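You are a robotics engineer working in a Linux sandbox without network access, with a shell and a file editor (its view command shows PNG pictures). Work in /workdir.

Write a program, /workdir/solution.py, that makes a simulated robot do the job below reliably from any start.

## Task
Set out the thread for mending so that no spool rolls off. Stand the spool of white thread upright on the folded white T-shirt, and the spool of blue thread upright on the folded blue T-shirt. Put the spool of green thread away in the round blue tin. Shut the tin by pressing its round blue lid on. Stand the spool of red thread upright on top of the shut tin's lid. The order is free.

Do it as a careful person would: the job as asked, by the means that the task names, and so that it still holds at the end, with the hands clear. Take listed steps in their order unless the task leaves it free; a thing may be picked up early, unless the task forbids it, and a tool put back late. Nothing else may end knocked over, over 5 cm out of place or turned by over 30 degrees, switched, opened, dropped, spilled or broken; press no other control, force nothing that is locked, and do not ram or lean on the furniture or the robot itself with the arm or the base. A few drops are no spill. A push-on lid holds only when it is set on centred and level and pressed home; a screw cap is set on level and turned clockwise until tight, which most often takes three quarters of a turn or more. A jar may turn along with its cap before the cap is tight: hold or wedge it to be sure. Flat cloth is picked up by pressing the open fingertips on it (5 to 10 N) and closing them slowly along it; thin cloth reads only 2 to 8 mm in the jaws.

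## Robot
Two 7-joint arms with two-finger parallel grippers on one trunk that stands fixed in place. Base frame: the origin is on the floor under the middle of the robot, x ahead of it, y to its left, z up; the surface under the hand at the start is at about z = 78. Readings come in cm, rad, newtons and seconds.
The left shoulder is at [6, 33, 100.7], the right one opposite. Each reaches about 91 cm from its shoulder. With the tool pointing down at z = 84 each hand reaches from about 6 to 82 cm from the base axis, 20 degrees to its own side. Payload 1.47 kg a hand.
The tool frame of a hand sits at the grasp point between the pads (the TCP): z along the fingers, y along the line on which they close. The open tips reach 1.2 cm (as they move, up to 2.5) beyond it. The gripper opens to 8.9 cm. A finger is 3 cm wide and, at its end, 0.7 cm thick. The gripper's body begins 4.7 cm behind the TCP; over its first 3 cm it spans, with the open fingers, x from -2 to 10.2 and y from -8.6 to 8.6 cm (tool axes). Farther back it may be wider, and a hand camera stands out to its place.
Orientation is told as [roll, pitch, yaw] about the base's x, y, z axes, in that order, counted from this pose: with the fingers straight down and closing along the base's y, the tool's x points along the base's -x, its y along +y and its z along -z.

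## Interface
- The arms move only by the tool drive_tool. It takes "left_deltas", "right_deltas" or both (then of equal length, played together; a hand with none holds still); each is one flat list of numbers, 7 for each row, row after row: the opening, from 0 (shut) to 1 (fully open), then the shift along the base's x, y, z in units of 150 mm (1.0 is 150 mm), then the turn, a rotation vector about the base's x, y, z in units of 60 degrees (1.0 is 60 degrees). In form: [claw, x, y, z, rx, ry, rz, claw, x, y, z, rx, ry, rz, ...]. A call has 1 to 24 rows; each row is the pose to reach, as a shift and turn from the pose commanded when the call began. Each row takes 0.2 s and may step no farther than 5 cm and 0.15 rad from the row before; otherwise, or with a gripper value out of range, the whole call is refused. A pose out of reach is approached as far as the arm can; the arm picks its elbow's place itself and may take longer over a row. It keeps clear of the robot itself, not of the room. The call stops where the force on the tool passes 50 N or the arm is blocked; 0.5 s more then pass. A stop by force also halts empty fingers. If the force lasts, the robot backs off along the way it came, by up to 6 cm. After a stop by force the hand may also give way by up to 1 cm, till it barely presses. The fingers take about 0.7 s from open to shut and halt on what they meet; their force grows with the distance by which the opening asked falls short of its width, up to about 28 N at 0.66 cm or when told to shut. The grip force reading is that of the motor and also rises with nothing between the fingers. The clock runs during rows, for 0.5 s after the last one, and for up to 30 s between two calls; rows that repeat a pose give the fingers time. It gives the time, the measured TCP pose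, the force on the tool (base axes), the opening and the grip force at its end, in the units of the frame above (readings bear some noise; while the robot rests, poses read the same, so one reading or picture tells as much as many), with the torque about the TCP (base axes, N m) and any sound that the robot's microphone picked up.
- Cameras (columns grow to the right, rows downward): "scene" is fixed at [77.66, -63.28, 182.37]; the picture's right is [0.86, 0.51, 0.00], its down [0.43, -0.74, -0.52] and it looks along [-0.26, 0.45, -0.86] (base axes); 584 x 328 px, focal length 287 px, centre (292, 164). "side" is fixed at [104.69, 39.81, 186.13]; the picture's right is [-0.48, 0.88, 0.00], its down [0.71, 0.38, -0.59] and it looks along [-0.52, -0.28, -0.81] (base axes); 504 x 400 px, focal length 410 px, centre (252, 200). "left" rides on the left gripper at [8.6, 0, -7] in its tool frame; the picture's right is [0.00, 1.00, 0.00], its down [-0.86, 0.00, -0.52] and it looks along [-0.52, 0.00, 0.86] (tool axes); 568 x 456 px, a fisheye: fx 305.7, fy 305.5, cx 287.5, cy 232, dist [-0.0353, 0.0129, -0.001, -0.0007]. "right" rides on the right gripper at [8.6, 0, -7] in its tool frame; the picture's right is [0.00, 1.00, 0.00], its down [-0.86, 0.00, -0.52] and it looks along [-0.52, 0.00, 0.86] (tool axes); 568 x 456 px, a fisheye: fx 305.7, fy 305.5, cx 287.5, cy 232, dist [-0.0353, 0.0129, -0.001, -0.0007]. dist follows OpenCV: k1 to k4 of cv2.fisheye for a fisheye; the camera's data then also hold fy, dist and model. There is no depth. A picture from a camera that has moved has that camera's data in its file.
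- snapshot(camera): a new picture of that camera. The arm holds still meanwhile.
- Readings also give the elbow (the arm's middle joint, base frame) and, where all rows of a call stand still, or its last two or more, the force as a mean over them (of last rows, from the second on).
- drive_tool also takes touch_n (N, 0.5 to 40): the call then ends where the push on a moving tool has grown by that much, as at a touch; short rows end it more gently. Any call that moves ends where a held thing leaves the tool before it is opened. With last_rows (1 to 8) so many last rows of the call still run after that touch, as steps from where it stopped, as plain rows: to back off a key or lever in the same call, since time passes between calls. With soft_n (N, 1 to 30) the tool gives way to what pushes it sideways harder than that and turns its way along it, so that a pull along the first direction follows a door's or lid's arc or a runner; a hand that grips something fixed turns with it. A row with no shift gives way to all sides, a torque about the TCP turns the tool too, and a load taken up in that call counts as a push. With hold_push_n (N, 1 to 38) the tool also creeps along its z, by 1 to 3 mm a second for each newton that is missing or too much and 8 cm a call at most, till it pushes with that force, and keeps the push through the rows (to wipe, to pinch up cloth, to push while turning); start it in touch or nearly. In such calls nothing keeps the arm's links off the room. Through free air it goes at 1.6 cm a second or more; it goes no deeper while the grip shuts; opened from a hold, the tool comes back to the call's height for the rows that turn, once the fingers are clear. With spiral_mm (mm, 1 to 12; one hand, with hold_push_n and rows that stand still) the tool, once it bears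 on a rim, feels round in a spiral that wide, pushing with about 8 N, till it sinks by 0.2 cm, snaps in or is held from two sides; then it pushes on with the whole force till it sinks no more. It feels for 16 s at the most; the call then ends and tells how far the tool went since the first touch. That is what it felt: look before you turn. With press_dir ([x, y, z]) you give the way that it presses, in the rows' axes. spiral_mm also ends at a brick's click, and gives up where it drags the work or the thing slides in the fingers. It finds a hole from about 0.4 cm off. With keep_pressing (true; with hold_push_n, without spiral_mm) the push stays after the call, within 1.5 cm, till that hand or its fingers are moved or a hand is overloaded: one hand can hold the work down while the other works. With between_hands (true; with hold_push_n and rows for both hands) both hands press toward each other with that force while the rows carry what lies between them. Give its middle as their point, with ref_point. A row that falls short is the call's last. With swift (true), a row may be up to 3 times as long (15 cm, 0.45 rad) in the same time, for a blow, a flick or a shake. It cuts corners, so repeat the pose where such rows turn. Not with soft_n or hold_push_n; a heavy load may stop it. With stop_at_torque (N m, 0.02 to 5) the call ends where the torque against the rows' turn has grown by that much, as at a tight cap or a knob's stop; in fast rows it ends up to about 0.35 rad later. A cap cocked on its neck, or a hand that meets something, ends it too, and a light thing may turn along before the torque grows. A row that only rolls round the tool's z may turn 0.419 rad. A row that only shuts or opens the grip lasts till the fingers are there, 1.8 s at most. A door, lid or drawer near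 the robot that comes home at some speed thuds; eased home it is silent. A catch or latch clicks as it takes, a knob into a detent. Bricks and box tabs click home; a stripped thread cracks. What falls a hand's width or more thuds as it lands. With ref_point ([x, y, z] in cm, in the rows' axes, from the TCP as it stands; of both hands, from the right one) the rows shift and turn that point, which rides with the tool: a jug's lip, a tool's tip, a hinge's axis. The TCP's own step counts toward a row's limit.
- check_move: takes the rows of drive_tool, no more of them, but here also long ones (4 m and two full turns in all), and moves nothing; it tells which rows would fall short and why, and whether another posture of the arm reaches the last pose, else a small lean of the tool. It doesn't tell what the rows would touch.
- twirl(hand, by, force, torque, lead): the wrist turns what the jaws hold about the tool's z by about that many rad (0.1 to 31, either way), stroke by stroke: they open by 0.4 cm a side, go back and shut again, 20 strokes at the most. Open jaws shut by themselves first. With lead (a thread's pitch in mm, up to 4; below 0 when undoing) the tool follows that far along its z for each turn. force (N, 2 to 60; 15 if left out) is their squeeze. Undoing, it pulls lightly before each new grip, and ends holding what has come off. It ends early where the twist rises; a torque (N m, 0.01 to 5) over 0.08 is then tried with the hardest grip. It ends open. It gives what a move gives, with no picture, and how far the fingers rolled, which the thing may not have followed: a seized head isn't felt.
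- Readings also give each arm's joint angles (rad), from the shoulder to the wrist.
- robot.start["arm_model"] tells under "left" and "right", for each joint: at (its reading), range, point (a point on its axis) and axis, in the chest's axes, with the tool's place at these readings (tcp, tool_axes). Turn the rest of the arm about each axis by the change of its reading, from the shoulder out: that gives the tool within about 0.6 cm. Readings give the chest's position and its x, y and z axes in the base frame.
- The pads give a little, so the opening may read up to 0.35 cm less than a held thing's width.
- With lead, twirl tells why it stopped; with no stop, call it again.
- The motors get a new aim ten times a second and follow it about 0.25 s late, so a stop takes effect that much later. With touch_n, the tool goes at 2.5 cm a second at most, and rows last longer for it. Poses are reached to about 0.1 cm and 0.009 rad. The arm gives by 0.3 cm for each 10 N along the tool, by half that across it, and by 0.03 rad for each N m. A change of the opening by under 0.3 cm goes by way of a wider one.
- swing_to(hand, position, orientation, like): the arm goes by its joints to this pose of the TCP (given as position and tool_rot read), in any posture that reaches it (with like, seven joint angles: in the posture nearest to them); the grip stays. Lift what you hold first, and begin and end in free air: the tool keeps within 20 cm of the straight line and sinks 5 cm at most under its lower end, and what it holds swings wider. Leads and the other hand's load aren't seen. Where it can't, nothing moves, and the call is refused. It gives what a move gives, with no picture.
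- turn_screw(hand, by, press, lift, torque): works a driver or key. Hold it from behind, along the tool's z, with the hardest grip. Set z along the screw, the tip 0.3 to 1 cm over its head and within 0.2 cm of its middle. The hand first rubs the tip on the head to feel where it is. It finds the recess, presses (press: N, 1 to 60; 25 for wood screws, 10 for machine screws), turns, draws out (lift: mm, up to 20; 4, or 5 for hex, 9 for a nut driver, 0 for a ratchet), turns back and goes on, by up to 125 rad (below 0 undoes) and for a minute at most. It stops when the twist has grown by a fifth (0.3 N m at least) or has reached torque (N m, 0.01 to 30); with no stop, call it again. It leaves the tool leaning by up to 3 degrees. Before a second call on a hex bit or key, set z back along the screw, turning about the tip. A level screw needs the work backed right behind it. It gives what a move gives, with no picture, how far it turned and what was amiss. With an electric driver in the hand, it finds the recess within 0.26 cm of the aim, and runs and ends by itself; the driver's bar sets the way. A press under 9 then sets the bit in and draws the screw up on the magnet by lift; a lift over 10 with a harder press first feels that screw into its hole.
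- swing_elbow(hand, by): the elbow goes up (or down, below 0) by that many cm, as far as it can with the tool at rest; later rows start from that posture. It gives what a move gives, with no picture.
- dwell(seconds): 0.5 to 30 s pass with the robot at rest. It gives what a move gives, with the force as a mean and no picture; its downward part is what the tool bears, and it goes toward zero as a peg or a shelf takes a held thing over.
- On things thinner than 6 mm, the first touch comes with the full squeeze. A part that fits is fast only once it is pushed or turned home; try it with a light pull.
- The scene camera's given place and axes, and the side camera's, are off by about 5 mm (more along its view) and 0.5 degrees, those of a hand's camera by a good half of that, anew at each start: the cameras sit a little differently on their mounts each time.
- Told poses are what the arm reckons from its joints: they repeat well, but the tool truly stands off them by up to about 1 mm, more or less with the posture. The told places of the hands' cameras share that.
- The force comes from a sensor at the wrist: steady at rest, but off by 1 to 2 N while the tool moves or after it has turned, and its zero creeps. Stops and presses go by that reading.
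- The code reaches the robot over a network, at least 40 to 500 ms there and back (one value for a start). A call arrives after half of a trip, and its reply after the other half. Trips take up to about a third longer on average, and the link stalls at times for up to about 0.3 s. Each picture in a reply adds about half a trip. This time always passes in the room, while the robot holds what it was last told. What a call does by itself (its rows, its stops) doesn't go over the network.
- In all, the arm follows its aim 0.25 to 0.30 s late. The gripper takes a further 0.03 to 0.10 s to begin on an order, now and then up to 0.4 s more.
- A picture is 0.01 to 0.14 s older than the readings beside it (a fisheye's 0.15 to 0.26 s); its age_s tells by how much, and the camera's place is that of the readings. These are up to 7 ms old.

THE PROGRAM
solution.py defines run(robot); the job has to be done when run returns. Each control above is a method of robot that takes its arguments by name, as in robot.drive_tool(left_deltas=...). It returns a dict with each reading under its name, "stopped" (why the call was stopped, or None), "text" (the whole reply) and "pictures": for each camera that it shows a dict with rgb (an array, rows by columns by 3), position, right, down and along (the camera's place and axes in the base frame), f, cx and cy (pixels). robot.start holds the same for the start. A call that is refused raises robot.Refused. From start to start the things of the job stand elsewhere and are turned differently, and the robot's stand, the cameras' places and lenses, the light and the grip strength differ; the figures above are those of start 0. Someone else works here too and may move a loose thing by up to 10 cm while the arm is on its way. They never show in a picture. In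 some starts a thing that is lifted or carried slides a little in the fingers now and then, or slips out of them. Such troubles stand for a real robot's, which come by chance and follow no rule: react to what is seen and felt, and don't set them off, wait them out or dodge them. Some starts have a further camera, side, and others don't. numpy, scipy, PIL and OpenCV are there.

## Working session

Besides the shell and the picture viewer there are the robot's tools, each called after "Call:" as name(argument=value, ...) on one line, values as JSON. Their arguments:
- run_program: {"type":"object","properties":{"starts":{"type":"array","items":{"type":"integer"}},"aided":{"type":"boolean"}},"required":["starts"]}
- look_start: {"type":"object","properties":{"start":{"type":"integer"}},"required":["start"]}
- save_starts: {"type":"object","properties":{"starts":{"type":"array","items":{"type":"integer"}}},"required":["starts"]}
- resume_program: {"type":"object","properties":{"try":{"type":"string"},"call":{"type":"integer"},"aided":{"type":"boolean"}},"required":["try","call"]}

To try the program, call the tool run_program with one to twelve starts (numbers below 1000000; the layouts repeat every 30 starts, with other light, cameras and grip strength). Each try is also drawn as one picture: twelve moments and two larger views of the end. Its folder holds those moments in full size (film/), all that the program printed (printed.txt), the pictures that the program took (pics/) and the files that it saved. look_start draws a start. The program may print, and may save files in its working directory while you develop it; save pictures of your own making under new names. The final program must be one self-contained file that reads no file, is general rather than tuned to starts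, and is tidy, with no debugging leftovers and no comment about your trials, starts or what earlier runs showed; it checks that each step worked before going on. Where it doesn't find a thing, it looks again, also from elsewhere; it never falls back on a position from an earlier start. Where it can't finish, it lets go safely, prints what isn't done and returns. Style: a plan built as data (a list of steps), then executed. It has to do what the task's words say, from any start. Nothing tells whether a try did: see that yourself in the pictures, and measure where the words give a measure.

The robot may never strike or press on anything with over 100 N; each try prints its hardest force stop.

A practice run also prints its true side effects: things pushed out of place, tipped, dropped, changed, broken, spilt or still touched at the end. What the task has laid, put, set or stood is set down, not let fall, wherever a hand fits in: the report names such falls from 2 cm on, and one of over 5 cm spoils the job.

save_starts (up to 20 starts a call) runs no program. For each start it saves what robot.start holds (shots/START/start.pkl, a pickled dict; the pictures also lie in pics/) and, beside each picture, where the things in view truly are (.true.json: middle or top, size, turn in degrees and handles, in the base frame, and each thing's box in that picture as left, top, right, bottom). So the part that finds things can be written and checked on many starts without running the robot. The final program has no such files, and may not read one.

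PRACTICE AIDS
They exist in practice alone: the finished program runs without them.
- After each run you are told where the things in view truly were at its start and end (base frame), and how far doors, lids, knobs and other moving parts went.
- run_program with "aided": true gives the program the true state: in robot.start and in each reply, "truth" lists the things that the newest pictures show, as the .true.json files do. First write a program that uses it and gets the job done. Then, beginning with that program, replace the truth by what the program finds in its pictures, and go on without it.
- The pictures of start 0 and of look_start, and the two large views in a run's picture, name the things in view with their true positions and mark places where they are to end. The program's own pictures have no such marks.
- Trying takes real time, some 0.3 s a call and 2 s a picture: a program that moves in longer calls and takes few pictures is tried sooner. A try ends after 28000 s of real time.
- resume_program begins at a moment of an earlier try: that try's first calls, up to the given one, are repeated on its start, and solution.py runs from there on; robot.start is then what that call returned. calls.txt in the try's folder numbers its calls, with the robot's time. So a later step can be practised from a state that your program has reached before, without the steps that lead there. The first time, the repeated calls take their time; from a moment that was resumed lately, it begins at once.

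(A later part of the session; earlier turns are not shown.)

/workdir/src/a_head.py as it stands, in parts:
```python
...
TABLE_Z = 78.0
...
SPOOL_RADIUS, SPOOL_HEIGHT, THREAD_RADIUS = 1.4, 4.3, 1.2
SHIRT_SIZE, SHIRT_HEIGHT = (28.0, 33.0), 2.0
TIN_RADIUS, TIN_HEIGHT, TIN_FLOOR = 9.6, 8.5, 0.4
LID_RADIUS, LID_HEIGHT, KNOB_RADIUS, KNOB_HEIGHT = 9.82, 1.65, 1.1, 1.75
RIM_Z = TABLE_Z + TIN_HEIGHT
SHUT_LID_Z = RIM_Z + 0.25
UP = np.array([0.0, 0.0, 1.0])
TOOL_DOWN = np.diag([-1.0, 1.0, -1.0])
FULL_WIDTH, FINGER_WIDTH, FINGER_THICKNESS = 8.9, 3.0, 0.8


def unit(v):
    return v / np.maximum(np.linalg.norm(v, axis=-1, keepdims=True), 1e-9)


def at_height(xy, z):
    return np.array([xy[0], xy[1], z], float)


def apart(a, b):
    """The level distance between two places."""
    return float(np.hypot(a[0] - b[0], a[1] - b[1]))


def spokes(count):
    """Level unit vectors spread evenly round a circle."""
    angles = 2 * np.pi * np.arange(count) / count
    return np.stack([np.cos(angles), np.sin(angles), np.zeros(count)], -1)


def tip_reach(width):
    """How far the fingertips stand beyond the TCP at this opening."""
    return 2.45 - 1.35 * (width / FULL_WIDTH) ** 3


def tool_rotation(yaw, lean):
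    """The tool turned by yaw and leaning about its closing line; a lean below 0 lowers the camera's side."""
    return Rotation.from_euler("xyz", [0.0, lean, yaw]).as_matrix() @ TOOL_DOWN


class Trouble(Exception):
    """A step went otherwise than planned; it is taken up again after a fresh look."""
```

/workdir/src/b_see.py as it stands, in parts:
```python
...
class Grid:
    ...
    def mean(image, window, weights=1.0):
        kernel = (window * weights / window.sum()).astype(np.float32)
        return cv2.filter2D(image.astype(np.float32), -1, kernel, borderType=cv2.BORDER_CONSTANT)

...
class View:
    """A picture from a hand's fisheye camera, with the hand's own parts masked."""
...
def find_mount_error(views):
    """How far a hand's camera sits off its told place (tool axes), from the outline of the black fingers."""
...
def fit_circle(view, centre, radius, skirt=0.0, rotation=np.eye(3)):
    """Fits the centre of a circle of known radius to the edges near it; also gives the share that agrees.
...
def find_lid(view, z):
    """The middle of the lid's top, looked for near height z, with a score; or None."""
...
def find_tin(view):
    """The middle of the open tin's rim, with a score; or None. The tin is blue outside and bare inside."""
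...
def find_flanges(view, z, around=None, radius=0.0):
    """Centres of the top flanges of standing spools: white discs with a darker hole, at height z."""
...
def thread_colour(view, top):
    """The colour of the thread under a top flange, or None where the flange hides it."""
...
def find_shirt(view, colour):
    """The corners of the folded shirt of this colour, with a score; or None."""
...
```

```bash
cd /workdir; cat > src/c_move.py <<'E'
# ---------------------------------------------------------------- moving

class Hand:
    """One arm with its gripper and camera. Its pose is a TCP position, a yaw and a lean."""

    def __init__(self, robot, name, readings):
        self.robot, self.name, self.readings = robot, name, readings
        self.side = 1.0 if name == "left" else -1.0
        self.shoulder = np.add(readings["chest position"], readings["arm_model"][name]["point"][0])
        self.yaw_aim = readings[f"{name}_tool_rot"][2]
        self.opening = FULL_WIDTH
        self.sounds = ""
        self.mount_error = np.zeros(3)
        self.first_view = self.view(readings["pictures"][name])

    @property
    def position(self):
        return np.array(self.readings[f"{self.name}_position"], float)

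    @property
    def rotation(self):
        return Rotation.from_euler("xyz", self.readings[f"{self.name}_tool_rot"]).as_matrix() @ TOOL_DOWN

    @property
    def yaw(self):
        closing = self.rotation[:, 1]
        return self.yaw_aim + (np.arctan2(-closing[0], closing[1]) - self.yaw_aim + np.pi) % (2 * np.pi) - np.pi

    @property
    def lean(self):
        return float(np.arctan2(self.rotation[2, 0], -self.rotation[2, 2]))

    @property
    def width(self):
        return self.readings[f"{self.name}_width"]

    @property
    def push(self):
        """The upward force on the tool."""
        return self.readings[f"{self.name}_ft_force"][2]

    def bearing(self, place):
        return float(np.arctan2(place[1] - self.shoulder[1], place[0] - self.shoulder[0]))

    def yaws(self, place):
        """The yaws that the last joint allows at this place, the handiest first."""
        return self.bearing(place) + self.side * np.arange(0.65, 0.65 + np.pi, np.pi / 24)

    def spare_reach(self, position, yaw, lean=0.0):
        """By how much the arm could stretch farther with the tool at this pose."""
        back = -tool_rotation(yaw, lean)[:, 2]
        to_wrist = position + WRIST_LENGTH * back - self.shoulder
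        along = to_wrist @ back
        aside = np.linalg.norm(to_wrist - along * back)
        return ARM_LENGTH - np.hypot(along, aside - WRIST_OFFSET)

    def highest(self, place, z, yaw, lean=0.0):
        """The pose over a place at height z, or as near under z as the arm reaches."""
        while z > TABLE_Z + 8 and self.spare_reach(at_height(place, z), yaw, lean) < 0.4:
            z -= 0.5
        return at_height(place, z)

    def view(self, picture):
        return View(picture, self.position, self.rotation, self.width, self.mount_error)

    def look(self):
        return self.view(self.robot.snapshot(camera=self.name)["pictures"][self.name])

    def drive(self, rows, **options):
        """Plays rows of (shift, rotation vector); gives the reason if the call was stopped."""
        claw = self.opening / FULL_WIDTH
        flat = [float(x) for shift, turn in rows for x in (claw, *(shift / 15.0), *(turn / (np.pi / 3)))]
        reply = self.robot.drive_tool(**{f"{self.name}_deltas": flat}, **options)
        self.readings.update(reply)
        self.sounds += " ".join(line for line in reply["text"].splitlines() if line.startswith("heard"))
        return reply["stopped"]

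    def follow(self, poses, step, **options):
        """Goes through (position, yaw, lean) poses in straight lines; gives the reason if stopped."""
        path, last = [], np.array([*self.position, self.yaw, self.lean])
        for position, yaw, lean in poses:
            goal = np.array([*position, yaw, lean])
            change = goal - last
            count = int(np.ceil(max(np.linalg.norm(change[:3]) / step, np.linalg.norm(change[3:]) / 0.11, 1)))
            path += list(np.linspace(last, goal, count + 1)[1:])
            last = goal
        path.append(last)
        for part in np.array_split(np.array(path), int(np.ceil(len(path) / 24))):
            position, rotation = self.position, self.rotation
            if np.linalg.norm(part[0, :3] - position) > step + 1.0:
                return "the arm fell short"
            self.yaw_aim = part[len(part) // 2, 3]
            rows = [(pose[:3] - position, Rotation.from_matrix(tool_rotation(*pose[3:]) @ rotation.T).as_rotvec())
                    for pose in part]
            stopped = self.drive(rows, **options)
            if stopped:
                return stopped
        return None

    def move(self, *poses, step=3.0):
        """Like follow, but it is a Trouble not to arrive."""
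        stopped = self.follow(poses, step)
        if stopped or np.linalg.norm(self.position - poses[-1][0]) > 0.8:
            raise Trouble(f"the {self.name} hand didn't arrive ({stopped or 'it fell short'})")

    def travel(self, position, yaw, lean, height, step=3.0):
        """Rises to a height, crosses and comes down to a pose."""
        height = max(height, position[2])
        start = self.highest(self.position, height, self.yaw, self.lean)
        if start[2] > self.position[2] + 0.5:
            self.move((start, self.yaw, self.lean), step=1.5)
        legs = [(self.highest(self.position + share * (position - self.position), height, *turn), *turn)
                for share in (0.25, 0.5, 0.75, 1.0)
                for turn in [(self.yaw + share * (yaw - self.yaw), self.lean + share * (lean - self.lean))]]
        self.move(*legs, step=step)
        if self.position[2] > position[2] + 0.5:
            self.move((position, yaw, lean), step=1.5)

    def set_opening(self, opening):
        self.opening = opening
        self.drive([(np.zeros(3), np.zeros(3))] * 2)

    def feel_down(self, position, yaw, lean, step=0.25, force=3.0):
        """Goes slowly to a pose and tells whether it touched something on the way."""
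        return self.follow([(position, yaw, lean)], step, touch_n=force) is not None

    def press(self, force):
        self.drive([(np.zeros(3), np.zeros(3))] * 6, hold_push_n=force, press_dir=[0.0, 0.0, -1.0])

    def park(self):
        """Goes to its own side, where its camera overlooks the table and the other arm has room."""
        spot = np.array([PARK_SPOT[0], self.side * PARK_SPOT[1], PARK_SPOT[2]])
        if np.linalg.norm(self.position - spot) > 1.0:
            self.move((self.highest(self.position, max(self.position[2], SAFE_Z), self.yaw, self.lean),
                       self.yaw, self.lean), step=1.5)
            self.opening = FULL_WIDTH
            self.move((spot, self.side * PARK_YAW, 0.0), step=3.8)

    def make_room(self):
        spot = np.array([ASIDE_SPOT[0], self.side * ASIDE_SPOT[1], ASIDE_SPOT[2]])
        if np.linalg.norm(self.position - spot) > 1.0:
            self.park()
            self.move((spot, self.side * ASIDE_YAW, 0.0), step=3.8)


def hand_outline(width):
    """Points on the fingers, their links and the gripper's body, in the tool's axes."""
    tip, outer = tip_reach(width), width / 2 + FINGER_THICKNESS
    levels = [(tip, outer), (0.3, outer + 0.2), (-1.5, outer + 1.2), (-3.0, outer + 2.6)]
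    points = [(x, side * y, z) for z, y in levels for x in (-1.5, 0.0, 1.5) for side in (-1, 1)]
    points += [(x, side * width / 2, tip) for x in (-1.5, 0.0, 1.5) for side in (-1, 1)]
    points += [(x, y, -4.7) for x in np.linspace(-2.0, 10.2, 6) for y in np.linspace(-7.5, 7.5, 7)]
    points += [(5.0 * x, 5.0 * y, z) for x, y, _ in spokes(8) for z in (-8.0, -14.0)]
    return np.array(points)


def clearance(points, obstacles):
    """The least distance from some points to upright cylinders given as (x, y, radius, top z)."""
    x, y, radius, top = np.array(obstacles, float).T
    beside = np.hypot(points[:, :1] - x, points[:, 1:2] - y) - radius
    above = points[:, 2:] - top
    outside = np.hypot(np.maximum(beside, 0), np.maximum(above, 0))
    return float(np.where(outside > 0, outside, np.maximum(beside, above)).min())


E
python3 - <<'E'
s=open('/workdir/src/a_head.py').read()
s=s.replace("8.9, 3.0, 0.8\n","""8.9, 3.0, 0.8
ARM_LENGTH, WRIST_LENGTH, WRIST_OFFSET = 64.7, 24.7, 7.6
PARK_SPOT, PARK_YAW = (36.0, 24.0, 113.0), 0.1
ASIDE_SPOT, ASIDE_YAW = (30.0, 44.0, 110.0), 0.8
SAFE_Z = 97.0
""")
open('/workdir/src/a_head.py','w').write(s)
E
cat > src/d_job.py <<'E'
# ---------------------------------------------------------------- the job

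class Job:
    def __init__(self, robot):
        readings = dict(robot.start)
        self.hands = [Hand(robot, name, readings) for name in ("left", "right")]
        self.spools = {}
        self.shirts = {}
        self.lid = self.tin = None
        self.shut = False
        self.calibrated = False

    def survey(self):
        views = []
        for hand in self.hands:
            hand.park()
        for hand in self.hands:
            if not self.calibrated:
                hand.mount_error = find_mount_error([hand.first_view, hand.look()])
            views.append(hand.look())
        self.calibrated = True
        best = lambda finds: max((f for f in finds if f), key=lambda f: f[1], default=(None,))[0]
        if self.shut:
            self.lid = best(find_lid(v, SHUT_LID_Z) for v in views)
            self.tin = at_height(self.lid, RIM_Z)
        else:
            self.lid = at_height(best(find_lid(v, TABLE_Z + LID_HEIGHT) for v in views), TABLE_Z + LID_HEIGHT)
            self.tin = at_height(best(find_tin(v) for v in views), RIM_Z)
        self.shirts = {c: best(find_shirt(v, c) for v in views) for c in ("white", "blue")}
        self.spools = {}
        found = [(score, top, thread_colour(v, top)) for v in views for top, score in find_flanges(v, TABLE_Z + SPOOL_HEIGHT) if score > 0.4]
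        for score, top, colour in sorted(found, key=lambda f: -f[0]):
            if colour and colour not in self.spools and apart(top, self.lid) > LID_RADIUS:
                self.spools[colour] = top
        print("survey", self.lid, self.tin, {c: s.mean(0) for c, s in self.shirts.items()}, self.spools)

    def obstacles(self, skip=None):
        things = [(*top[:2], SPOOL_RADIUS, top[2]) for colour, top in self.spools.items() if colour != skip]
        things += [(*self.tin[:2], TIN_RADIUS + 0.2, RIM_Z), (0.0, 0.0, 200.0, TABLE_Z - 1.5)]
        if skip != "lid":
            things += [(*self.lid[:2], LID_RADIUS, self.lid[2]), (*self.lid[:2], KNOB_RADIUS, self.lid[2] + KNOB_HEIGHT)]
        for corners in self.shirts.values():
            inset = corners + 4.0 * unit(corners.mean(0) - corners)
            for a, b in zip(inset, np.roll(inset, 1, axis=0)):
                things += [(*p, 3.0, TABLE_Z + SHIRT_HEIGHT) for p in np.linspace(a, b, 10)]
        return things

    def crossing_height(self, start, end, radius, skip):
        """The top of the highest thing near the straight way between two places."""
        way = np.linspace(start[:2], end[:2], 40)
        return max([TABLE_Z] + [top for x, y, size, top in self.obstacles(skip)
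                                if np.linalg.norm(way - (x, y), axis=1).min() < size + radius])

    def choose_hand(self, *places):
        def spare(hand):
            return min(hand.spare_reach(p, 0.0) for p in places)
        hand = max(self.hands, key=spare)
        for other in self.hands:
            if other is not hand:
                other.make_room()
        for lean in (0.0, -0.12, -0.24, -0.34):
            if all(hand.spare_reach(p, hand.yaws(p)[0], lean) > 0.5 for p in places):
                return hand, lean
        raise Trouble("neither hand reaches")

    def choose_grip(self, hand, tcp, lean, colour):
        obstacles = self.obstacles(colour)
        def merit(grip):
            yaw, opening = grip
            rotation = tool_rotation(yaw, lean)
            room = clearance(tcp + hand_outline(opening) @ rotation.T, obstacles)
            reach = hand.spare_reach(tcp + 7 * UP, yaw, lean)
            return min(room, 1.2, (opening - 2 * SPOOL_RADIUS) / 2) + min(reach, 0) + 0.03 * opening - 0.25 * abs(yaw - hand.yaws(tcp)[0])
        return max(((yaw, opening) for yaw in hand.yaws(tcp) for opening in (4.4, 5.2, 6.0)), key=merit)

    def pick_spool(self, hand, lean, colour):
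        top = self.spools[colour]
        for _ in range(5):
            yaw, hand.opening = self.choose_grip(hand, top, lean, colour)
            hand.travel(top + 7 * UP, yaw, lean, 92.0)
            view = hand.look()
            found = [p for p, score in find_flanges(view, top[2], top, 13.0) if score > 0.3 and thread_colour(view, p) == colour]
            if not found:
                raise Trouble(f"the {colour} spool is not where it was")
            seen = min(found, key=lambda p: apart(p, top))
            moved, top = apart(seen, top), seen
            self.spools[colour] = top
            print("hover", colour, top, moved)
            if moved < 1.0:
                break
        hand.move((top + 4 * UP, yaw, lean), step=1.0)
        if hand.feel_down(top, yaw, lean, step=0.5):
            raise Trouble("touched")
        hand.look()
        hand.set_opening(0.0)
        if abs(hand.width - 2.7) > 0.4:
            raise Trouble("missed")

    def carry_spool(self, colour, goal):
        top = self.spools[colour]
        hand, lean = self.choose_hand(top + 7 * UP, goal + 12 * UP)
        self.pick_spool(hand, lean, colour)
        tcp = goal + SPOOL_HEIGHT * UP
        yaw = hand.yaws(goal)[0]
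        height = max(self.crossing_height(hand.position, goal, 5.0, colour), goal[2]) + SPOOL_HEIGHT + 1.5
        hand.travel(at_height(tcp, height), yaw, lean, height, step=2.0)
        hand.look()
        if abs(hand.width - 2.7) > 0.4:
            raise Trouble("lost")
        hand.move((tcp + 1.5 * UP, yaw, lean), step=1.0)
        if not hand.feel_down(tcp - 1.0 * UP, yaw, lean):
            raise Trouble("no touch")
        print("set down at", hand.position - tcp)
        hand.set_opening(5.5)
        hand.move((hand.position + 4 * UP, yaw, lean), step=1.0)
        hand.move((hand.highest(tcp, tcp[2] + 9, yaw, lean), yaw, lean), step=1.5)
        view = hand.look()
        print("check", [(p - tcp, s, thread_colour(view, p)) for p, s in find_flanges(view, tcp[2], tcp, 2.0)])

    def shut_tin(self):
        grip = KNOB_GRIP = 2.75
        hand, lean = self.choose_hand(self.lid + 10 * UP, self.tin + 7 * UP)
        yaw = hand.side * max(hand.side * hand.yaws(p)[0] for p in (self.lid, self.tin))
        hand.opening = 5.0
        for _ in range(4):
            hand.travel(self.tin + 6 * UP, yaw, lean, 93.0)
            found = find_tin(hand.look())
            print("tin", found)
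            moved, self.tin = apart(found[0], self.tin), at_height(found[0], RIM_Z)
            if moved < 1.0:
                break
        for _ in range(4):
            hand.travel(self.lid + 8 * UP, yaw, lean, 92.0)
            found = find_lid(hand.look(), self.lid[2])
            print("lid", found)
            moved, self.lid = apart(found[0], self.lid), at_height(found[0], self.lid[2])
            if moved < 1.0:
                break
        if hand.feel_down(self.lid + grip * UP, yaw, lean, step=0.5):
            raise Trouble("touched")
        hand.set_opening(0.0)
        if abs(hand.width - 2.1) > 0.4:
            raise Trouble("missed")
        tcp = at_height(self.tin, RIM_Z + LID_HEIGHT + grip + 1.2)
        hand.travel(tcp, yaw, lean, tcp[2], step=2.0)
        centre, share = fit_circle(hand.look(), hand.position - grip * UP, LID_RADIUS, LID_HEIGHT)
        print("in hand", centre - hand.position, share)
        tcp[:2] = self.tin[:2] - (centre - hand.position)[:2]
        hand.move((tcp, yaw, lean), step=0.5)
        hand.sounds = ""
        hand.feel_down(at_height(tcp, SHUT_LID_Z + grip - 0.6), yaw, lean, force=4.0)
        print("lid touch", hand.position[2] - grip - SHUT_LID_Z)
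        hand.press(16.0)
        print("lid press", hand.position[2] - grip - SHUT_LID_Z, hand.sounds)
        hand.set_opening(5.0)
        hand.move((hand.highest(tcp, tcp[2] + 3, yaw, lean), yaw, lean), step=1.0)
        print("shut", find_lid(hand.look(), SHUT_LID_Z))
        self.shut = True


def run(robot):
    job = Job(robot)
    for what, where in [("white", "shirt"), ("blue", "shirt"), ("green", "tin"), ("lid", "tin"), ("red", "lid")]:
        try:
            job.survey()
            if what == "lid":
                job.shut_tin()
            elif where == "shirt":
                job.carry_spool(what, at_height(job.shirts[what].mean(0), TABLE_Z + SHIRT_HEIGHT))
            elif where == "tin":
                job.carry_spool(what, at_height(job.tin, TABLE_Z + TIN_FLOOR))
            else:
                job.carry_spool(what, at_height(job.lid - [4.8, 0, 0], SHUT_LID_Z))
        except Trouble as trouble:
            print("TROUBLE", what, trouble)
            for hand in job.hands:
                if hand.width < 4:
                    hand.look()
                    hand.set_opening(5.0)
    for hand in job.hands:
        hand.park()
E
cat > src/z_debug.py <<'E'


# ---- development only
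import pickle, traceback, time as _time
np.set_printoptions(precision=2, suppress=True)
_run = run
class _Spy:
    def __init__(s, r):
        s.r, s.start, s.Refused, s.last, s.n = r, r.start, r.Refused, {}, 0
    def truth(s, rep):
        T = rep.get('truth')
        if T is None: return
        T = T['things'] if isinstance(T, dict) else T
        out = []
        for t in T:
            if t['name'] in ('lid', 'thread spool', 'sewing tin', 'folded t-shirt'):
                k = (t['name'], tuple(t['centre']), t.get('tilt'))
                if k not in s.last: s.last[k] = 1; out.append('%s%s/%s' % (t['name'].split()[-1], t['centre'], t.get('tilt')))
        if out: print('    TRUE', *out)
    def __getattr__(s, name):
        def call(**kw):
            s.n += 1
            rep = getattr(s.r, name)(**kw)
            if name == 'drive_tool':
                for h in ('left', 'right'):
                    if h + '_deltas' in kw:
                        extra = [l[:110] for l in rep['text'].split('\n') if not l.startswith(('left', 'right', 'chest', 'clock'))]
                        print('  #%d %s t%s n%d' % (s.n, h[0], rep['clock'], len(kw[h + '_deltas']) // 7), rep[h + '_position'], rep[h + '_tool_rot'], 'F', rep[h + '_ft_force'], 'w', rep[h + '_width'], 'q2,7', rep[h + '_joint angles'][1], rep[h + '_joint angles'][6], extra or '')
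            else:
                print('  #%d %s' % (s.n, name), kw if name == 'snapshot' else rep.get('text', '')[-200:])
            s.truth(rep)
            return rep
        return call
_view = Hand.view
def _saved_view(self, picture):
    v = _view(self, picture)
    T = self.robot.__dict__.get('last_truth')
    pickle.dump((picture, v.tcp, v.rotation, v.width, self.mount_error, T), open('view_%03d_%s.pkl' % (self.robot.n, self.name), 'wb'))
    return v
Hand.view = _saved_view
_truth = _Spy.truth
def _keep(s, rep):
    if rep.get('truth') is not None: s.last_truth = rep['truth']
    _truth(s, rep)
_Spy.truth = _keep
def run(robot):
    spy = _Spy(robot); spy.truth(robot.start)
    _run(spy)
    print('END')
E
cat > build.sh <<'E'
#!/bin/bash
cd /workdir; cat src/a_head.py src/b_see.py src/c_move.py src/d_job.py > solution.py
[ "$1" = dbg ] && cat src/z_debug.py >> solution.py
python3 -c "import ast;ast.parse(open('solution.py').read())"; wc -l solution.py
E
chmod +x build.sh; ./build.sh dbg
```

```text
733 solution.py
```

Call:
run_program(starts=[0,1], aided=true)

```text
start 0: the program crashed; ended at 175 s after 100 calls; force stops 0; side effects: none; picture: runs/005_start0/film.png
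truly, at the start (base frame, cm): thread spool middle [43.3, 23.7, 80.1], turned -167.0 degrees; folded t-shirt middle [51.1, 48.1, 79.0], turned -176.0 degrees; thread spool middle [39.3, -11.3, 80.1], turned -57.0 degrees; folded t-shirt middle [49.6, -39.3, 79.0], turned -178.0 degrees; thread spool middle [38.8, 7.6, 80.1], turned 83.0 degrees; sewing tin middle [56.0, 12.5, 82.2], turned -90.0 degrees; thread spool middle [38.1, -2.4, 80.1], turned 10.0 degrees; lid middle [56.0, -9.5, 79.7], turned -90.0 degrees
truly, at the end (base frame, cm): thread spool middle [51.1, 47.2, 82.2], turned -136.0 degrees; folded t-shirt middle [51.1, 48.1, 79.0], turned -176.0 degrees; thread spool middle [48.9, -38.9, 82.2], turned -98.0 degrees; folded t-shirt middle [49.6, -39.3, 79.0], turned -178.0 degrees; thread spool middle [56.3, 12.1, 80.5], turned 99.0 degrees; sewing tin middle [56.3, 12.5, 82.2], turned -90.0 degrees; thread spool middle [38.1, -2.4, 80.1], turned 10.0 degrees; lid middle [56.3, 12.5, 86.8], turned -90.0 degrees
truly, parts that move: iron's heat dial turns from 0 (shut) to 270 (open) degrees: 0 at the start, 0 to 0 on the way, 0 at the end; iron's steam burst button slides from 0 (shut) to 3 (open) mm: -0 at the start, -0 to -0 on the way, -0 at the end; iron's spray button slides from 0 (shut) to 3 (open) mm: -0 at the start, -0 to -0 on the way, -0 at the end; iron's steam slider slides from 0 (shut) to 8 (open) mm: 0 at the start, 0 to 0 on the way, 0 at the end; iron's filler flap turns from 0 (shut) to 100 (open) degrees: -0 at the start, -0 to -0 on the way, -0 at the end
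51] F [0.2, 0.1, -1.4] w 2.08 q2,7 0.841 -2.445 
    TRUE lid[56.0, -9.5, 89.3]/0
  #88 l t155.0 n13 [55.9, 12.49, 92.06] [-0.001, 0.0, 0.248] F [-0.2, 0.0, -1.3] w 2.08 q2,7 0.463 -2.803 
    TRUE lid[56.0, 12.5, 89.2]/0
  #89 snapshot {'camera': 'left'}
in hand [-0.01  0.   -3.04] 0.5388888888888889
  #90 l t156.6 n2 [55.93, 12.45, 92.13] [-0.003, 0.0, 0.248] F [0.0, -0.1, -1.4] w 2.08 q2,7 0.463 -2.803 
    TRUE lid[56.1, 12.5, 89.3]/0
  #91 l t159.9 n14 [55.88, 12.49, 89.61] [0.0, -0.004, 0.249] F [-0.6, 0.0, -1.9] w 2.08 q2,7 0.485 -2.815 ['heard: snap', 'stopped in row 12 (left hand): the force on the tool changed by as much as was asked; the commanded pose now l']
    TRUE lid[56.0, 12.5, 86.8]/0
lid touch 0.10999999999999943
  #92 l t161.9 n6 [56.14, 12.42, 89.59] [0.0, -0.012, 0.25] F [-2.7, 0.8, 13.8] w 2.08 q2,7 0.489 -2.813 
    TRUE spool[56.2, 12.1, 80.5]/0 tin[56.3, 12.5, 82.2]/0 lid[56.3, 12.5, 86.8]/0
lid press 0.09000000000000341 heard: snap
  #93 l t164.3 n2 [56.14, 12.41, 89.59] [0.0, -0.012, 0.25] F [0.1, 0.0, 0.1] w 4.96 q2,7 0.485 -2.81 
    TRUE spool[56.3, 12.1, 80.5]/0
  #94 l t166.5 n7 [55.67, 12.62, 94.1] [0.003, 0.005, 0.25] F [0.0, 0.0, 0.1] w 4.96 q2,7 0.414 -2.763 
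TROUBLE lid the left hand didn't arrive (it fell short)
  #95 l t167.8 n3 [55.63, 12.58, 97.09] [0.002, 0.005, 0.25] F [0.2, -0.2, 0.0] w 4.96 q2,7 0.389 -2.747 
  #96 l t170.4 n9 [36.03, 23.99, 112.89] [0.0, 0.0, 0.099] F [0.1, -0.1, 0.0] w 8.88 q2,7 -0.73 -2.286 
  #97 r t171.6 n2 [30.0, -44.04, 109.99] [0.0, 0.003, -0.798] F [0.1, -0.2, 0.1] w 8.88 q2,7 -0.86 -2.311 
  #98 r t174.0 n8 [36.01, -23.92, 112.99] [0.0, 0.0, -0.096] F [0.0, -0.6, -0.1] w 8.88 q2,7 -0.567 -2.553 
  #99 snapshot {'camera': 'left'}
  #100 snapshot {'camera': 'right'}
Traceback (most recent call last):
  File "solution.py", line 732, in run
    _run(spy)
    ~~~~^^^^^
  File "solution.py", line 668, in run
    job.survey()
    ~~~~~~~~~~^^
  File "solution.py", line 531, in survey
    self.tin = at_height(best(find_tin(v) for v in views), RIM_Z)
               ~~~~~~~~~^^^^^^^^^^^^^^^^^^^^^^^^^^^^^^^^^^^^^^^^^
  File "solution.py", line 35, in at_height
    return np.array([xy[0], xy[1], z], float)
                     ~~^^^
TypeError: 'NoneType' object is not subscriptable

start 1: the program ran to its end; ended at 213 s after 121 calls; force stops 0; side effects: none; picture: runs/005_start1/film.png
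truly, at the start (base frame, cm): thread spool middle [33.5, 17.9, 80.1], turned 120.0 degrees; folded t-shirt middle [46.5, 41.0, 79.0], turned 0.0 degrees; thread spool middle [36.1, -10.6, 80.1], turned 12.0 degrees; folded t-shirt middle [46.0, -38.0, 79.0], turned 0.0 degrees; thread spool middle [36.1, 0.7, 80.1], turned -32.0 degrees; sewing tin middle [51.0, 12.5, 82.2], turned -90.0 degrees; thread spool middle [37.2, -17.5, 80.1], turned -165.0 degrees; lid middle [51.0, -9.5, 79.7], turned -90.0 degrees
truly, at the end (base frame, cm): thread spool middle [45.7, 38.8, 82.2], turned 165.0 degrees; folded t-shirt middle [46.5, 41.0, 79.0], turned 0.0 degrees; thread spool middle [46.0, -38.0, 82.2], turned -33.0 degrees; folded t-shirt middle [46.0, -38.0, 79.0], turned 0.0 degrees; thread spool middle [51.2, 11.8, 80.5], turned -13.0 degrees; sewing tin middle [51.1, 12.2, 82.2], turned -90.0 degrees; thread spool middle [47.3, 11.7, 89.1], turned -148.0 degrees; lid middle [51.1, 12.2, 86.8], turned -92.0 degrees
truly, parts that move: iron's heat dial turns from 0 (shut) to 270 (open) degrees: 0 at the start, 0 to 0 on the way, 0 at the end; iron's steam burst button slides from 0 (shut) to 3 (open) mm: -0 at the start, -0 to -0 on the way, -0 at the end; iron's spray button slides from 0 (shut) to 3 (open) mm: -0 at the start, -0 to -0 on the way, -0 at the end; iron's steam slider slides from 0 (shut) to 8 (open) mm: 0 at the start, 0 to 0 on the way, 0 at the end; iron's filler flap turns from 0 (shut) to 100 (open) degrees: -0 at the start, -0 to -0 on the way, -0 at the end
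.797] F [0.1, 0.2, 0.0] w 8.88 q2,7 -0.881 -2.286 
  #102 l t181.3 n21 [37.17, -17.11, 92.04] [0.002, 0.002, -0.105] F [0.2, 0.1, 0.2] w 5.15 q2,7 0.499 -2.4 
  #103 l t182.8 n3 [37.13, -17.1, 89.24] [-0.003, -0.003, -0.105] F [0.3, -0.1, 0.1] w 5.15 q2,7 0.527 -2.421 
  #104 snapshot {'camera': 'left'}
hover red [ 36.95 -17.4   82.3 ] 0.3605551275460986
  #105 l t185.0 n4 [36.94, -17.34, 86.27] [0.002, 0.0, -0.098] F [0.3, -0.2, 0.0] w 5.15 q2,7 0.567 -2.419 
  #106 l t187.6 n9 [36.96, -17.45, 82.33] [0.002, 0.0, -0.107] F [0.0, -0.1, -0.2] w 5.15 q2,7 0.632 -2.457 
  #107 snapshot {'camera': 'left'}
  #108 l t189.6 n2 [36.97, -17.46, 82.37] [0.002, 0.0, -0.107] F [-0.2, 0.0, 0.0] w 2.77 q2,7 0.632 -2.457 
  #109 l t192.1 n9 [36.97, -17.45, 93.54] [0.0, 0.0, -0.107] F [-0.3, 0.1, -0.4] w 2.77 q2,7 0.497 -2.4 
    TRUE spool[37.2, -17.5, 91.3]/0
  #110 l t196.3 n17 [47.03, 11.79, 93.5] [-0.005, 0.0, 0.173] F [-0.1, 0.3, 0.0] w 2.77 q2,7 0.009 -2.501 
    TRUE spool[47.2, 11.8, 91.2]/0
  #111 snapshot {'camera': 'left'}
  #112 l t197.9 n2 [47.05, 11.77, 92.54] [0.004, 0.004, 0.173] F [-0.4, 0.1, -0.1] w 2.77 q2,7 0.033 -2.512 
    TRUE spool[47.3, 11.8, 90.3]/0
  #113 l t200.2 n11 [47.09, 11.69, 91.35] [-0.005, 0.0, 0.172] F [0.0, 0.2, 0.6] w 2.77 q2,7 0.049 -2.527 ['stopped in row 7 (left hand): the force on the tool changed by as much as was asked; the commanded pose now li']
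    TRUE spool[47.3, 11.7, 89.1]/0
set down at [ 0.04 -0.08  0.3 ]
  #114 l t201.8 n2 [47.09, 11.69, 91.35] [-0.005, 0.0, 0.172] F [0.0, 0.1, 0.0] w 5.49 q2,7 0.049 -2.527 
  #115 l t203.5 n5 [47.06, 11.73, 95.33] [0.005, -0.005, 0.173] F [0.1, -0.1, 0.0] w 5.49 q2,7 -0.012 -2.477 
  #116 l t205.3 n5 [47.06, 11.8, 100.1] [-0.005, 0.0, 0.173] F [0.1, 0.2, -0.2] w 5.49 q2,7 -0.063 -2.461 
  #117 snapshot {'camera': 'left'}
check [(array([ 0.3, -0.1,  0. ]), 1.039469838142395, 'red'), (array([-3.1, -3. ,  0. ]), 0.2441433072090149, None), (array([3., 3., 0.]), 0.22937947511672974, 'white'), (array([-2.9,  2.9,  0. ]), 0.20461159944534302, 'white')]
  #118 l t206.9 n2 [47.06, 11.79, 100.08] [0.003, 0.003, 0.173] F [0.1, 0.1, -0.1] w 5.49 q2,7 -0.054 -2.463 
  #119 l t209.1 n7 [36.0, 24.02, 112.96] [0.002, -0.003, 0.103] F [0.4, 0.0, -0.1] w 8.88 q2,7 -0.653 -2.391 
  #120 r t210.3 n2 [30.0, -44.07, 109.98] [0.0, 0.0, -0.796] F [0.0, 0.0, -0.4] w 8.88 q2,7 -0.88 -2.288 
  #121 r t212.7 n8 [35.99, -23.97, 112.98] [-0.002, -0.002, -0.105] F [-0.4, -2.5, -1.0] w 8.88 q2,7 -0.576 -2.527 
END
```

```bash
cd /workdir; python3 - <<'E'
s=open('src/c_move.py').read()
s=s.replace('''        stopped = self.follow(poses, step)
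''','''        stopped = self.follow(poses, step)
        if not stopped and np.linalg.norm(self.position - poses[-1][0]) > 0.3:
            stopped = self.follow(poses[-1:], min(step, 1.0))
''')
open('src/c_move.py','w').write(s)
s=open('src/z_debug.py').read()
s=s.replace('''def run(robot):
    spy = _Spy(robot); spy.truth(robot.start)
    _run(spy)
    print('END')
''','''import builtins
_log = open('log.txt', 'w')
def print(*a):
    builtins.print(*a, file=_log, flush=True)
    line = ' '.join(map(str, a))
    if line.startswith(('TROUBLE', 'Trouble', 'Not done', 'All done')): builtins.print(line[:150])
def run(robot):
    spy = _Spy(robot); spy.truth(robot.start)
    try:
        _run(spy)
    except Exception:
        print(traceback.format_exc()); builtins.print('CRASH', traceback.format_exc()[-300:])
''')
open('src/z_debug.py','w').write(s)
E
./build.sh dbg
```

```text
743 solution.py
```

Call:
run_program(starts=[2,3,4,5,6,7,8,9], aided=true)

```text
start 2: the program ran to its end; ended at 218 s after 122 calls; force stops 0; side effects: none; picture: runs/006_start2/film.png
truly, at the start (base frame, cm): thread spool middle [43.1, 15.5, 80.1], turned -99.0 degrees; folded t-shirt middle [51.5, 41.0, 79.0], turned 0.0 degrees; thread spool middle [39.1, -12.5, 80.1], turned 146.0 degrees; folded t-shirt middle [51.1, -43.9, 79.0], turned -2.0 degrees; thread spool middle [42.2, 2.4, 80.1], turned -9.0 degrees; sewing tin middle [56.0, 12.5, 82.2], turned -90.0 degrees; thread spool middle [42.8, -22.3, 80.1], turned 21.0 degrees; lid middle [56.0, -9.5, 79.7], turned -90.0 degrees
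truly, at the end (base frame, cm): thread spool middle [51.2, 40.2, 82.2], turned -64.0 degrees; folded t-shirt middle [51.5, 41.0, 79.0], turned 0.0 degrees; thread spool middle [50.0, -43.0, 82.2], turned 101.0 degrees; folded t-shirt middle [51.1, -43.9, 79.0], turned -2.0 degrees; thread spool middle [56.0, 12.2, 80.5], turned 9.0 degrees; sewing tin middle [56.1, 12.5, 82.2], turned -90.0 degrees; thread spool middle [51.7, 12.9, 89.1], turned -29.0 degrees; lid middle [56.1, 12.5, 86.8], turned -90.0 degrees
truly, parts that move: iron's heat dial turns from 0 (shut) to 270 (open) degrees: 0 at the start, 0 to 0 on the way, 0 at the end; iron's steam burst button slides from 0 (shut) to 3 (open) mm: -0 at the start, -0 to -0 on the way, -0 at the end; iron's spray button slides from 0 (shut) to 3 (open) mm: -0 at the start, -0 to -0 on the way, -0 at the end; iron's filler flap turns from 0 (shut) to 100 (open) degrees: -0 at the start, -0 to -0 on the way, -0 at the end

start 3: the program ran to its end; ended at 196 s after 115 calls; force stops 0; side effects: none; picture: runs/006_start3/film.png
truly, at the start (base frame, cm): thread spool middle [46.4, 26.7, 80.1], turned -79.0 degrees; folded t-shirt middle [51.2, 49.6, 79.0], turned -91.0 degrees; thread spool middle [42.2, -7.8, 80.1], turned 113.0 degrees; folded t-shirt middle [51.0, -38.0, 79.0], turned 0.0 degrees; thread spool middle [40.7, -0.5, 80.1], turned -44.0 degrees; sewing tin middle [56.0, 12.5, 82.2], turned -90.0 degrees; thread spool middle [41.8, 20.4, 80.1], turned 96.0 degrees; lid middle [56.0, -9.5, 79.7], turned -90.0 degrees
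truly, at the end (base frame, cm): thread spool middle [48.0, 56.1, 82.2], turned -42.0 degrees; folded t-shirt middle [51.2, 49.6, 79.0], turned -91.0 degrees; thread spool middle [50.0, -38.0, 82.2], turned 71.0 degrees; folded t-shirt middle [51.0, -38.0, 79.0], turned 0.0 degrees; thread spool middle [41.7, -6.6, 80.1], turned -44.0 degrees; sewing tin middle [56.3, 12.4, 82.2], turned -90.0 degrees; thread spool middle [52.9, 14.5, 89.1], turned 94.0 degrees; lid middle [56.3, 12.4, 86.8], turned -90.0 degrees
truly, parts that move: iron's heat dial turns from 0 (shut) to 270 (open) degrees: 0 at the start, 0 to 0 on the way, 0 at the end; iron's steam burst button slides from 0 (shut) to 3 (open) mm: -0 at the start, -0 to -0 on the way, -0 at the end; iron's spray button slides from 0 (shut) to 3 (open) mm: -0 at the start, -0 to -0 on the way, -0 at the end; iron's steam slider slides from 0 (shut) to 8 (open) mm: 0 at the start, 0 to 0 on the way, 0 at the end; iron's filler flap turns from 0 (shut) to 100 (open) degrees: -0 at the start, -0 to -0 on the way, -0 at the end
TROUBLE green missed

start 4: the program ran to its end; ended at 210 s after 122 calls; force stops 0; side effects: none; picture: runs/006_start4/film.png
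truly, at the start (base frame, cm): thread spool middle [35.0, 11.4, 80.1], turned 100.0 degrees; folded t-shirt middle [46.5, 41.0, 79.0], turned 0.0 degrees; thread spool middle [33.5, -11.7, 80.1], turned 39.0 degrees; folded t-shirt middle [46.0, -38.0, 79.0], turned 0.0 degrees; thread spool middle [35.0, 3.7, 80.1], turned -24.0 degrees; sewing tin middle [51.0, 12.5, 82.2], turned -90.0 degrees; thread spool middle [33.5, -3.6, 80.1], turned -19.0 degrees; lid middle [51.0, -9.5, 79.7], turned -90.0 degrees
truly, at the end (base frame, cm): thread spool middle [46.0, 40.0, 82.2], turned 147.0 degrees; folded t-shirt middle [46.5, 41.0, 79.0], turned 0.0 degrees; thread spool middle [46.1, -38.1, 82.2], turned -6.0 degrees; folded t-shirt middle [46.0, -38.0, 79.0], turned 0.0 degrees; thread spool middle [51.5, 11.7, 80.5], turned -4.0 degrees; sewing tin middle [51.3, 12.3, 82.2], turned -90.0 degrees; thread spool middle [48.3, 14.0, 89.1], turned 9.0 degrees; lid middle [51.3, 12.3, 86.8], turned -92.0 degrees
truly, parts that move: iron's heat dial turns from 0 (shut) to 270 (open) degrees: 0 at the start, 0 to 0 on the way, 0 at the end; iron's steam burst button slides from 0 (shut) to 3 (open) mm: -0 at the start, -0 to -0 on the way, -0 at the end; iron's spray button slides from 0 (shut) to 3 (open) mm: -0 at the start, -0 to -0 on the way, -0 at the end; iron's steam slider slides from 0 (shut) to 8 (open) mm: 0 at the start, 0 to 0 on the way, 0 at the end; iron's filler flap turns from 0 (shut) to 100 (open) degrees: -0 at the start, -0 to -0 on the way, -0 at the end

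start 5: the program ran to its end; ended at 203 s after 126 calls; force stops 0; side effects: none; picture: runs/006_start5/film.png
truly, at the start (base frame, cm): thread spool middle [39.6, 18.2, 80.1], turned 174.0 degrees; folded t-shirt middle [49.5, 49.8, 79.0], turned 169.0 degrees; thread spool middle [39.5, -16.0, 80.1], turned 145.0 degrees; folded t-shirt middle [51.0, -38.0, 79.0], turned 0.0 degrees; thread spool middle [41.2, 1.2, 80.1], turned 139.0 degrees; sewing tin middle [56.0, 12.5, 82.2], turned -90.0 degrees; thread spool middle [38.3, -6.2, 80.1], turned 22.0 degrees; lid middle [56.0, -9.5, 79.7], turned -90.0 degrees
truly, at the end (base frame, cm): thread spool middle [48.9, 49.0, 82.2], turned -149.0 degrees; folded t-shirt middle [49.5, 49.8, 79.0], turned 169.0 degrees; thread spool middle [50.1, -38.1, 82.2], turned 110.0 degrees; folded t-shirt middle [51.0, -38.0, 79.0], turned 0.0 degrees; thread spool middle [55.5, 12.3, 80.5], turned 170.0 degrees; sewing tin middle [56.1, 12.5, 82.2], turned -90.0 degrees; thread spool middle [50.8, 12.8, 89.1], turned 43.0 degrees; lid middle [56.1, 12.5, 86.8], turned -90.0 degrees
truly, parts that move: iron's heat dial turns from 0 (shut) to 270 (open) degrees: 0 at the start, 0 to 0 on the way, 0 at the end; iron's steam burst button slides from 0 (shut) to 3 (open) mm: -0 at the start, -0 to -0 on the way, -0 at the end; iron's spray button slides from 0 (shut) to 3 (open) mm: -0 at the start, -0 to -0 on the way, -0 at the end; iron's steam slider slides from 0 (shut) to 8 (open) mm: 0 at the start, 0 to 0 on the way, 0 at the end; iron's filler flap turns from 0 (shut) to 100 (open) degrees: -0 at the start, -0 to -0 on the way, -0 at the end

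start 6: the program ran to its end; ended at 196 s after 124 calls; force stops 0; side effects: none; picture: runs/006_start6/film.png
truly, at the start (base frame, cm): thread spool middle [45.8, 21.7, 80.1], turned 33.0 degrees; folded t-shirt middle [55.6, 45.2, 79.0], turned -4.0 degrees; thread spool middle [46.6, 0.7, 80.1], turned 120.0 degrees; folded t-shirt middle [53.6, -44.5, 79.0], turned 177.0 degrees; thread spool middle [43.3, 8.0, 80.1], turned -169.0 degrees; sewing tin middle [61.0, 12.5, 82.2], turned -90.0 degrees; thread spool middle [46.9, -13.0, 80.1], turned -148.0 degrees; lid middle [61.0, -9.5, 79.7], turned -90.0 degrees
truly, at the end (base frame, cm): thread spool middle [55.2, 44.2, 82.2], turned 62.0 degrees; folded t-shirt middle [55.6, 45.2, 79.0], turned -4.0 degrees; thread spool middle [53.0, -43.9, 82.2], turned 67.0 degrees; folded t-shirt middle [53.6, -44.5, 79.0], turned 177.0 degrees; thread spool middle [60.8, 12.1, 80.5], turned -155.0 degrees; sewing tin middle [61.2, 12.4, 82.2], turned -90.0 degrees; thread spool middle [56.5, 12.3, 89.1], turned -122.0 degrees; lid middle [61.2, 12.4, 86.8], turned -90.0 degrees
truly, parts that move: iron's heat dial turns from 0 (shut) to 270 (open) degrees: 0 at the start, 0 to 0 on the way, 0 at the end; iron's steam burst button slides from 0 (shut) to 3 (open) mm: -0 at the start, -0 to -0 on the way, -0 at the end; iron's spray button slides from 0 (shut) to 3 (open) mm: -0 at the start, -0 to -0 on the way, -0 at the end; iron's steam slider slides from 0 (shut) to 8 (open) mm: 0 at the start, 0 to 0 on the way, 0 at the end; iron's filler flap turns from 0 (shut) to 100 (open) degrees: -0 at the start, -0 to -0 on the way, -0 at the end

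start 7: the program ran to its end; ended at 188 s after 115 calls; force stops 0; side effects: none; picture: runs/006_start7/film.png
truly, at the start (base frame, cm): thread spool middle [38.4, 17.4, 80.1], turned 102.0 degrees; folded t-shirt middle [51.5, 41.0, 79.0], turned 0.0 degrees; thread spool middle [41.2, -17.8, 80.1], turned -82.0 degrees; folded t-shirt middle [51.0, -38.0, 79.0], turned 0.0 degrees; thread spool middle [38.4, 6.1, 80.1], turned 76.0 degrees; sewing tin middle [56.0, 12.5, 82.2], turned -90.0 degrees; thread spool middle [41.4, -6.6, 80.1], turned 20.0 degrees; lid middle [56.0, -9.5, 79.7], turned -90.0 degrees
truly, at the end (base frame, cm): thread spool middle [43.5, 9.2, 80.1], turned 100.0 degrees; folded t-shirt middle [51.5, 41.0, 79.0], turned 0.0 degrees; thread spool middle [50.3, -38.2, 82.2], turned -61.0 degrees; folded t-shirt middle [51.0, -38.0, 79.0], turned 0.0 degrees; thread spool middle [55.9, 12.0, 80.5], turned 93.0 degrees; sewing tin middle [56.2, 12.5, 82.2], turned -90.0 degrees; thread spool middle [52.2, 12.3, 89.1], turned 43.0 degrees; lid middle [56.2, 12.5, 86.8], turned -90.0 degrees
truly, parts that move: iron's heat dial turns from 0 (shut) to 270 (open) degrees: 0 at the start, 0 to 0 on the way, 0 at the end; iron's steam burst button slides from 0 (shut) to 3 (open) mm: -0 at the start, -0 to -0 on the way, -0 at the end; iron's spray button slides from 0 (shut) to 3 (open) mm: -0 at the start, -0 to -0 on the way, -0 at the end; iron's steam slider slides from 0 (shut) to 8 (open) mm: 0 at the start, 0 to 0 on the way, 0 at the end; iron's filler flap turns from 0 (shut) to 100 (open) degrees: -0 at the start, -0 to -0 on the way, -0 at the end
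TROUBLE white missed

start 8: the program ran to its end; ended at 7 s after 8 calls; force stops 0; side effects: none; picture: runs/006_start8/film.png
truly, at the start (base frame, cm): thread spool middle [40.4, 20.1, 80.1], turned 121.0 degrees; folded t-shirt middle [51.5, 41.0, 79.0], turned 0.0 degrees; thread spool middle [39.8, -8.7, 80.1], turned 126.0 degrees; folded t-shirt middle [49.8, -42.0, 79.0], turned 180.0 degrees; thread spool middle [40.5, 7.5, 80.1], turned -36.0 degrees; sewing tin middle [56.0, 12.5, 82.2], turned -90.0 degrees; thread spool middle [42.6, -20.2, 80.1], turned 83.0 degrees; lid middle [56.0, -9.5, 79.7], turned -90.0 degrees
truly, at the end (base frame, cm): thread spool middle [40.4, 20.1, 80.1], turned 121.0 degrees; folded t-shirt middle [51.5, 41.0, 79.0], turned 0.0 degrees; thread spool middle [39.8, -8.7, 80.1], turned 126.0 degrees; folded t-shirt middle [49.8, -42.0, 79.0], turned 180.0 degrees; thread spool middle [40.5, 7.5, 80.1], turned -36.0 degrees; sewing tin middle [56.0, 12.5, 82.2], turned -90.0 degrees; thread spool middle [42.6, -20.2, 80.1], turned 83.0 degrees; lid middle [56.0, -9.5, 79.7], turned -90.0 degrees
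CRASH 
    job.carry_spool(what, at_height(job.shirts[what].mean(0), TABLE_Z + SHIRT_HEIGHT))
    ~~~~~~~~~~~~~~~^^^^^^^^^^^^^^^^^^^^^^^^^^^^^^^^^^^^^^^^^^^^^^^^^^^^^^^^^^^^^^^^^^^
  File "solution.py", line 605, in carry_spool
    top = self.spools[colour]
          ~~~~~~~~~~~^^^^^^^^
KeyError: 'white'

start 9: the program ran to its end; ended at 187 s after 122 calls; force stops 0; side effects: none; picture: runs/006_start9/film.png
truly, at the start (base frame, cm): thread spool middle [42.3, 12.9, 80.1], turned -71.0 degrees; folded t-shirt middle [51.5, 41.0, 79.0], turned 0.0 degrees; thread spool middle [42.9, -8.2, 80.1], turned -171.0 degrees; folded t-shirt middle [51.0, -38.0, 79.0], turned 0.0 degrees; thread spool middle [39.3, 3.9, 80.1], turned -110.0 degrees; sewing tin middle [56.0, 12.5, 82.2], turned -90.0 degrees; thread spool middle [42.6, -2.6, 80.1], turned 123.0 degrees; lid middle [56.0, -9.5, 79.7], turned -90.0 degrees
truly, at the end (base frame, cm): thread spool middle [51.1, 40.9, 82.2], turned -32.0 degrees; folded t-shirt middle [51.5, 41.0, 79.0], turned 0.0 degrees; thread spool middle [50.2, -38.1, 82.2], turned 148.0 degrees; folded t-shirt middle [51.0, -38.0, 79.0], turned 0.0 degrees; thread spool middle [55.8, 12.2, 80.5], turned -91.0 degrees; sewing tin middle [56.2, 12.4, 82.2], turned -90.0 degrees; thread spool middle [50.9, 12.5, 89.1], turned 143.0 degrees; lid middle [56.2, 12.4, 86.8], turned -90.0 degrees
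truly, parts that move: iron's heat dial turns from 0 (shut) to 270 (open) degrees: 0 at the start, 0 to 0 on the way, 0 at the end; iron's steam burst button slides from 0 (shut) to 3 (open) mm: -0 at the start, -0 to -0 on the way, -0 at the end; iron's spray button slides from 0 (shut) to 3 (open) mm: -0 at the start, -0 to -0 on the way, -0 at the end; iron's steam slider slides from 0 (shut) to 8 (open) mm: 0 at the start, 0 to 0 on the way, 0 at the end; iron's filler flap turns from 0 (shut) to 100 (open) degrees: -0 at the start, -0 to -0 on the way, -0 at the end
```

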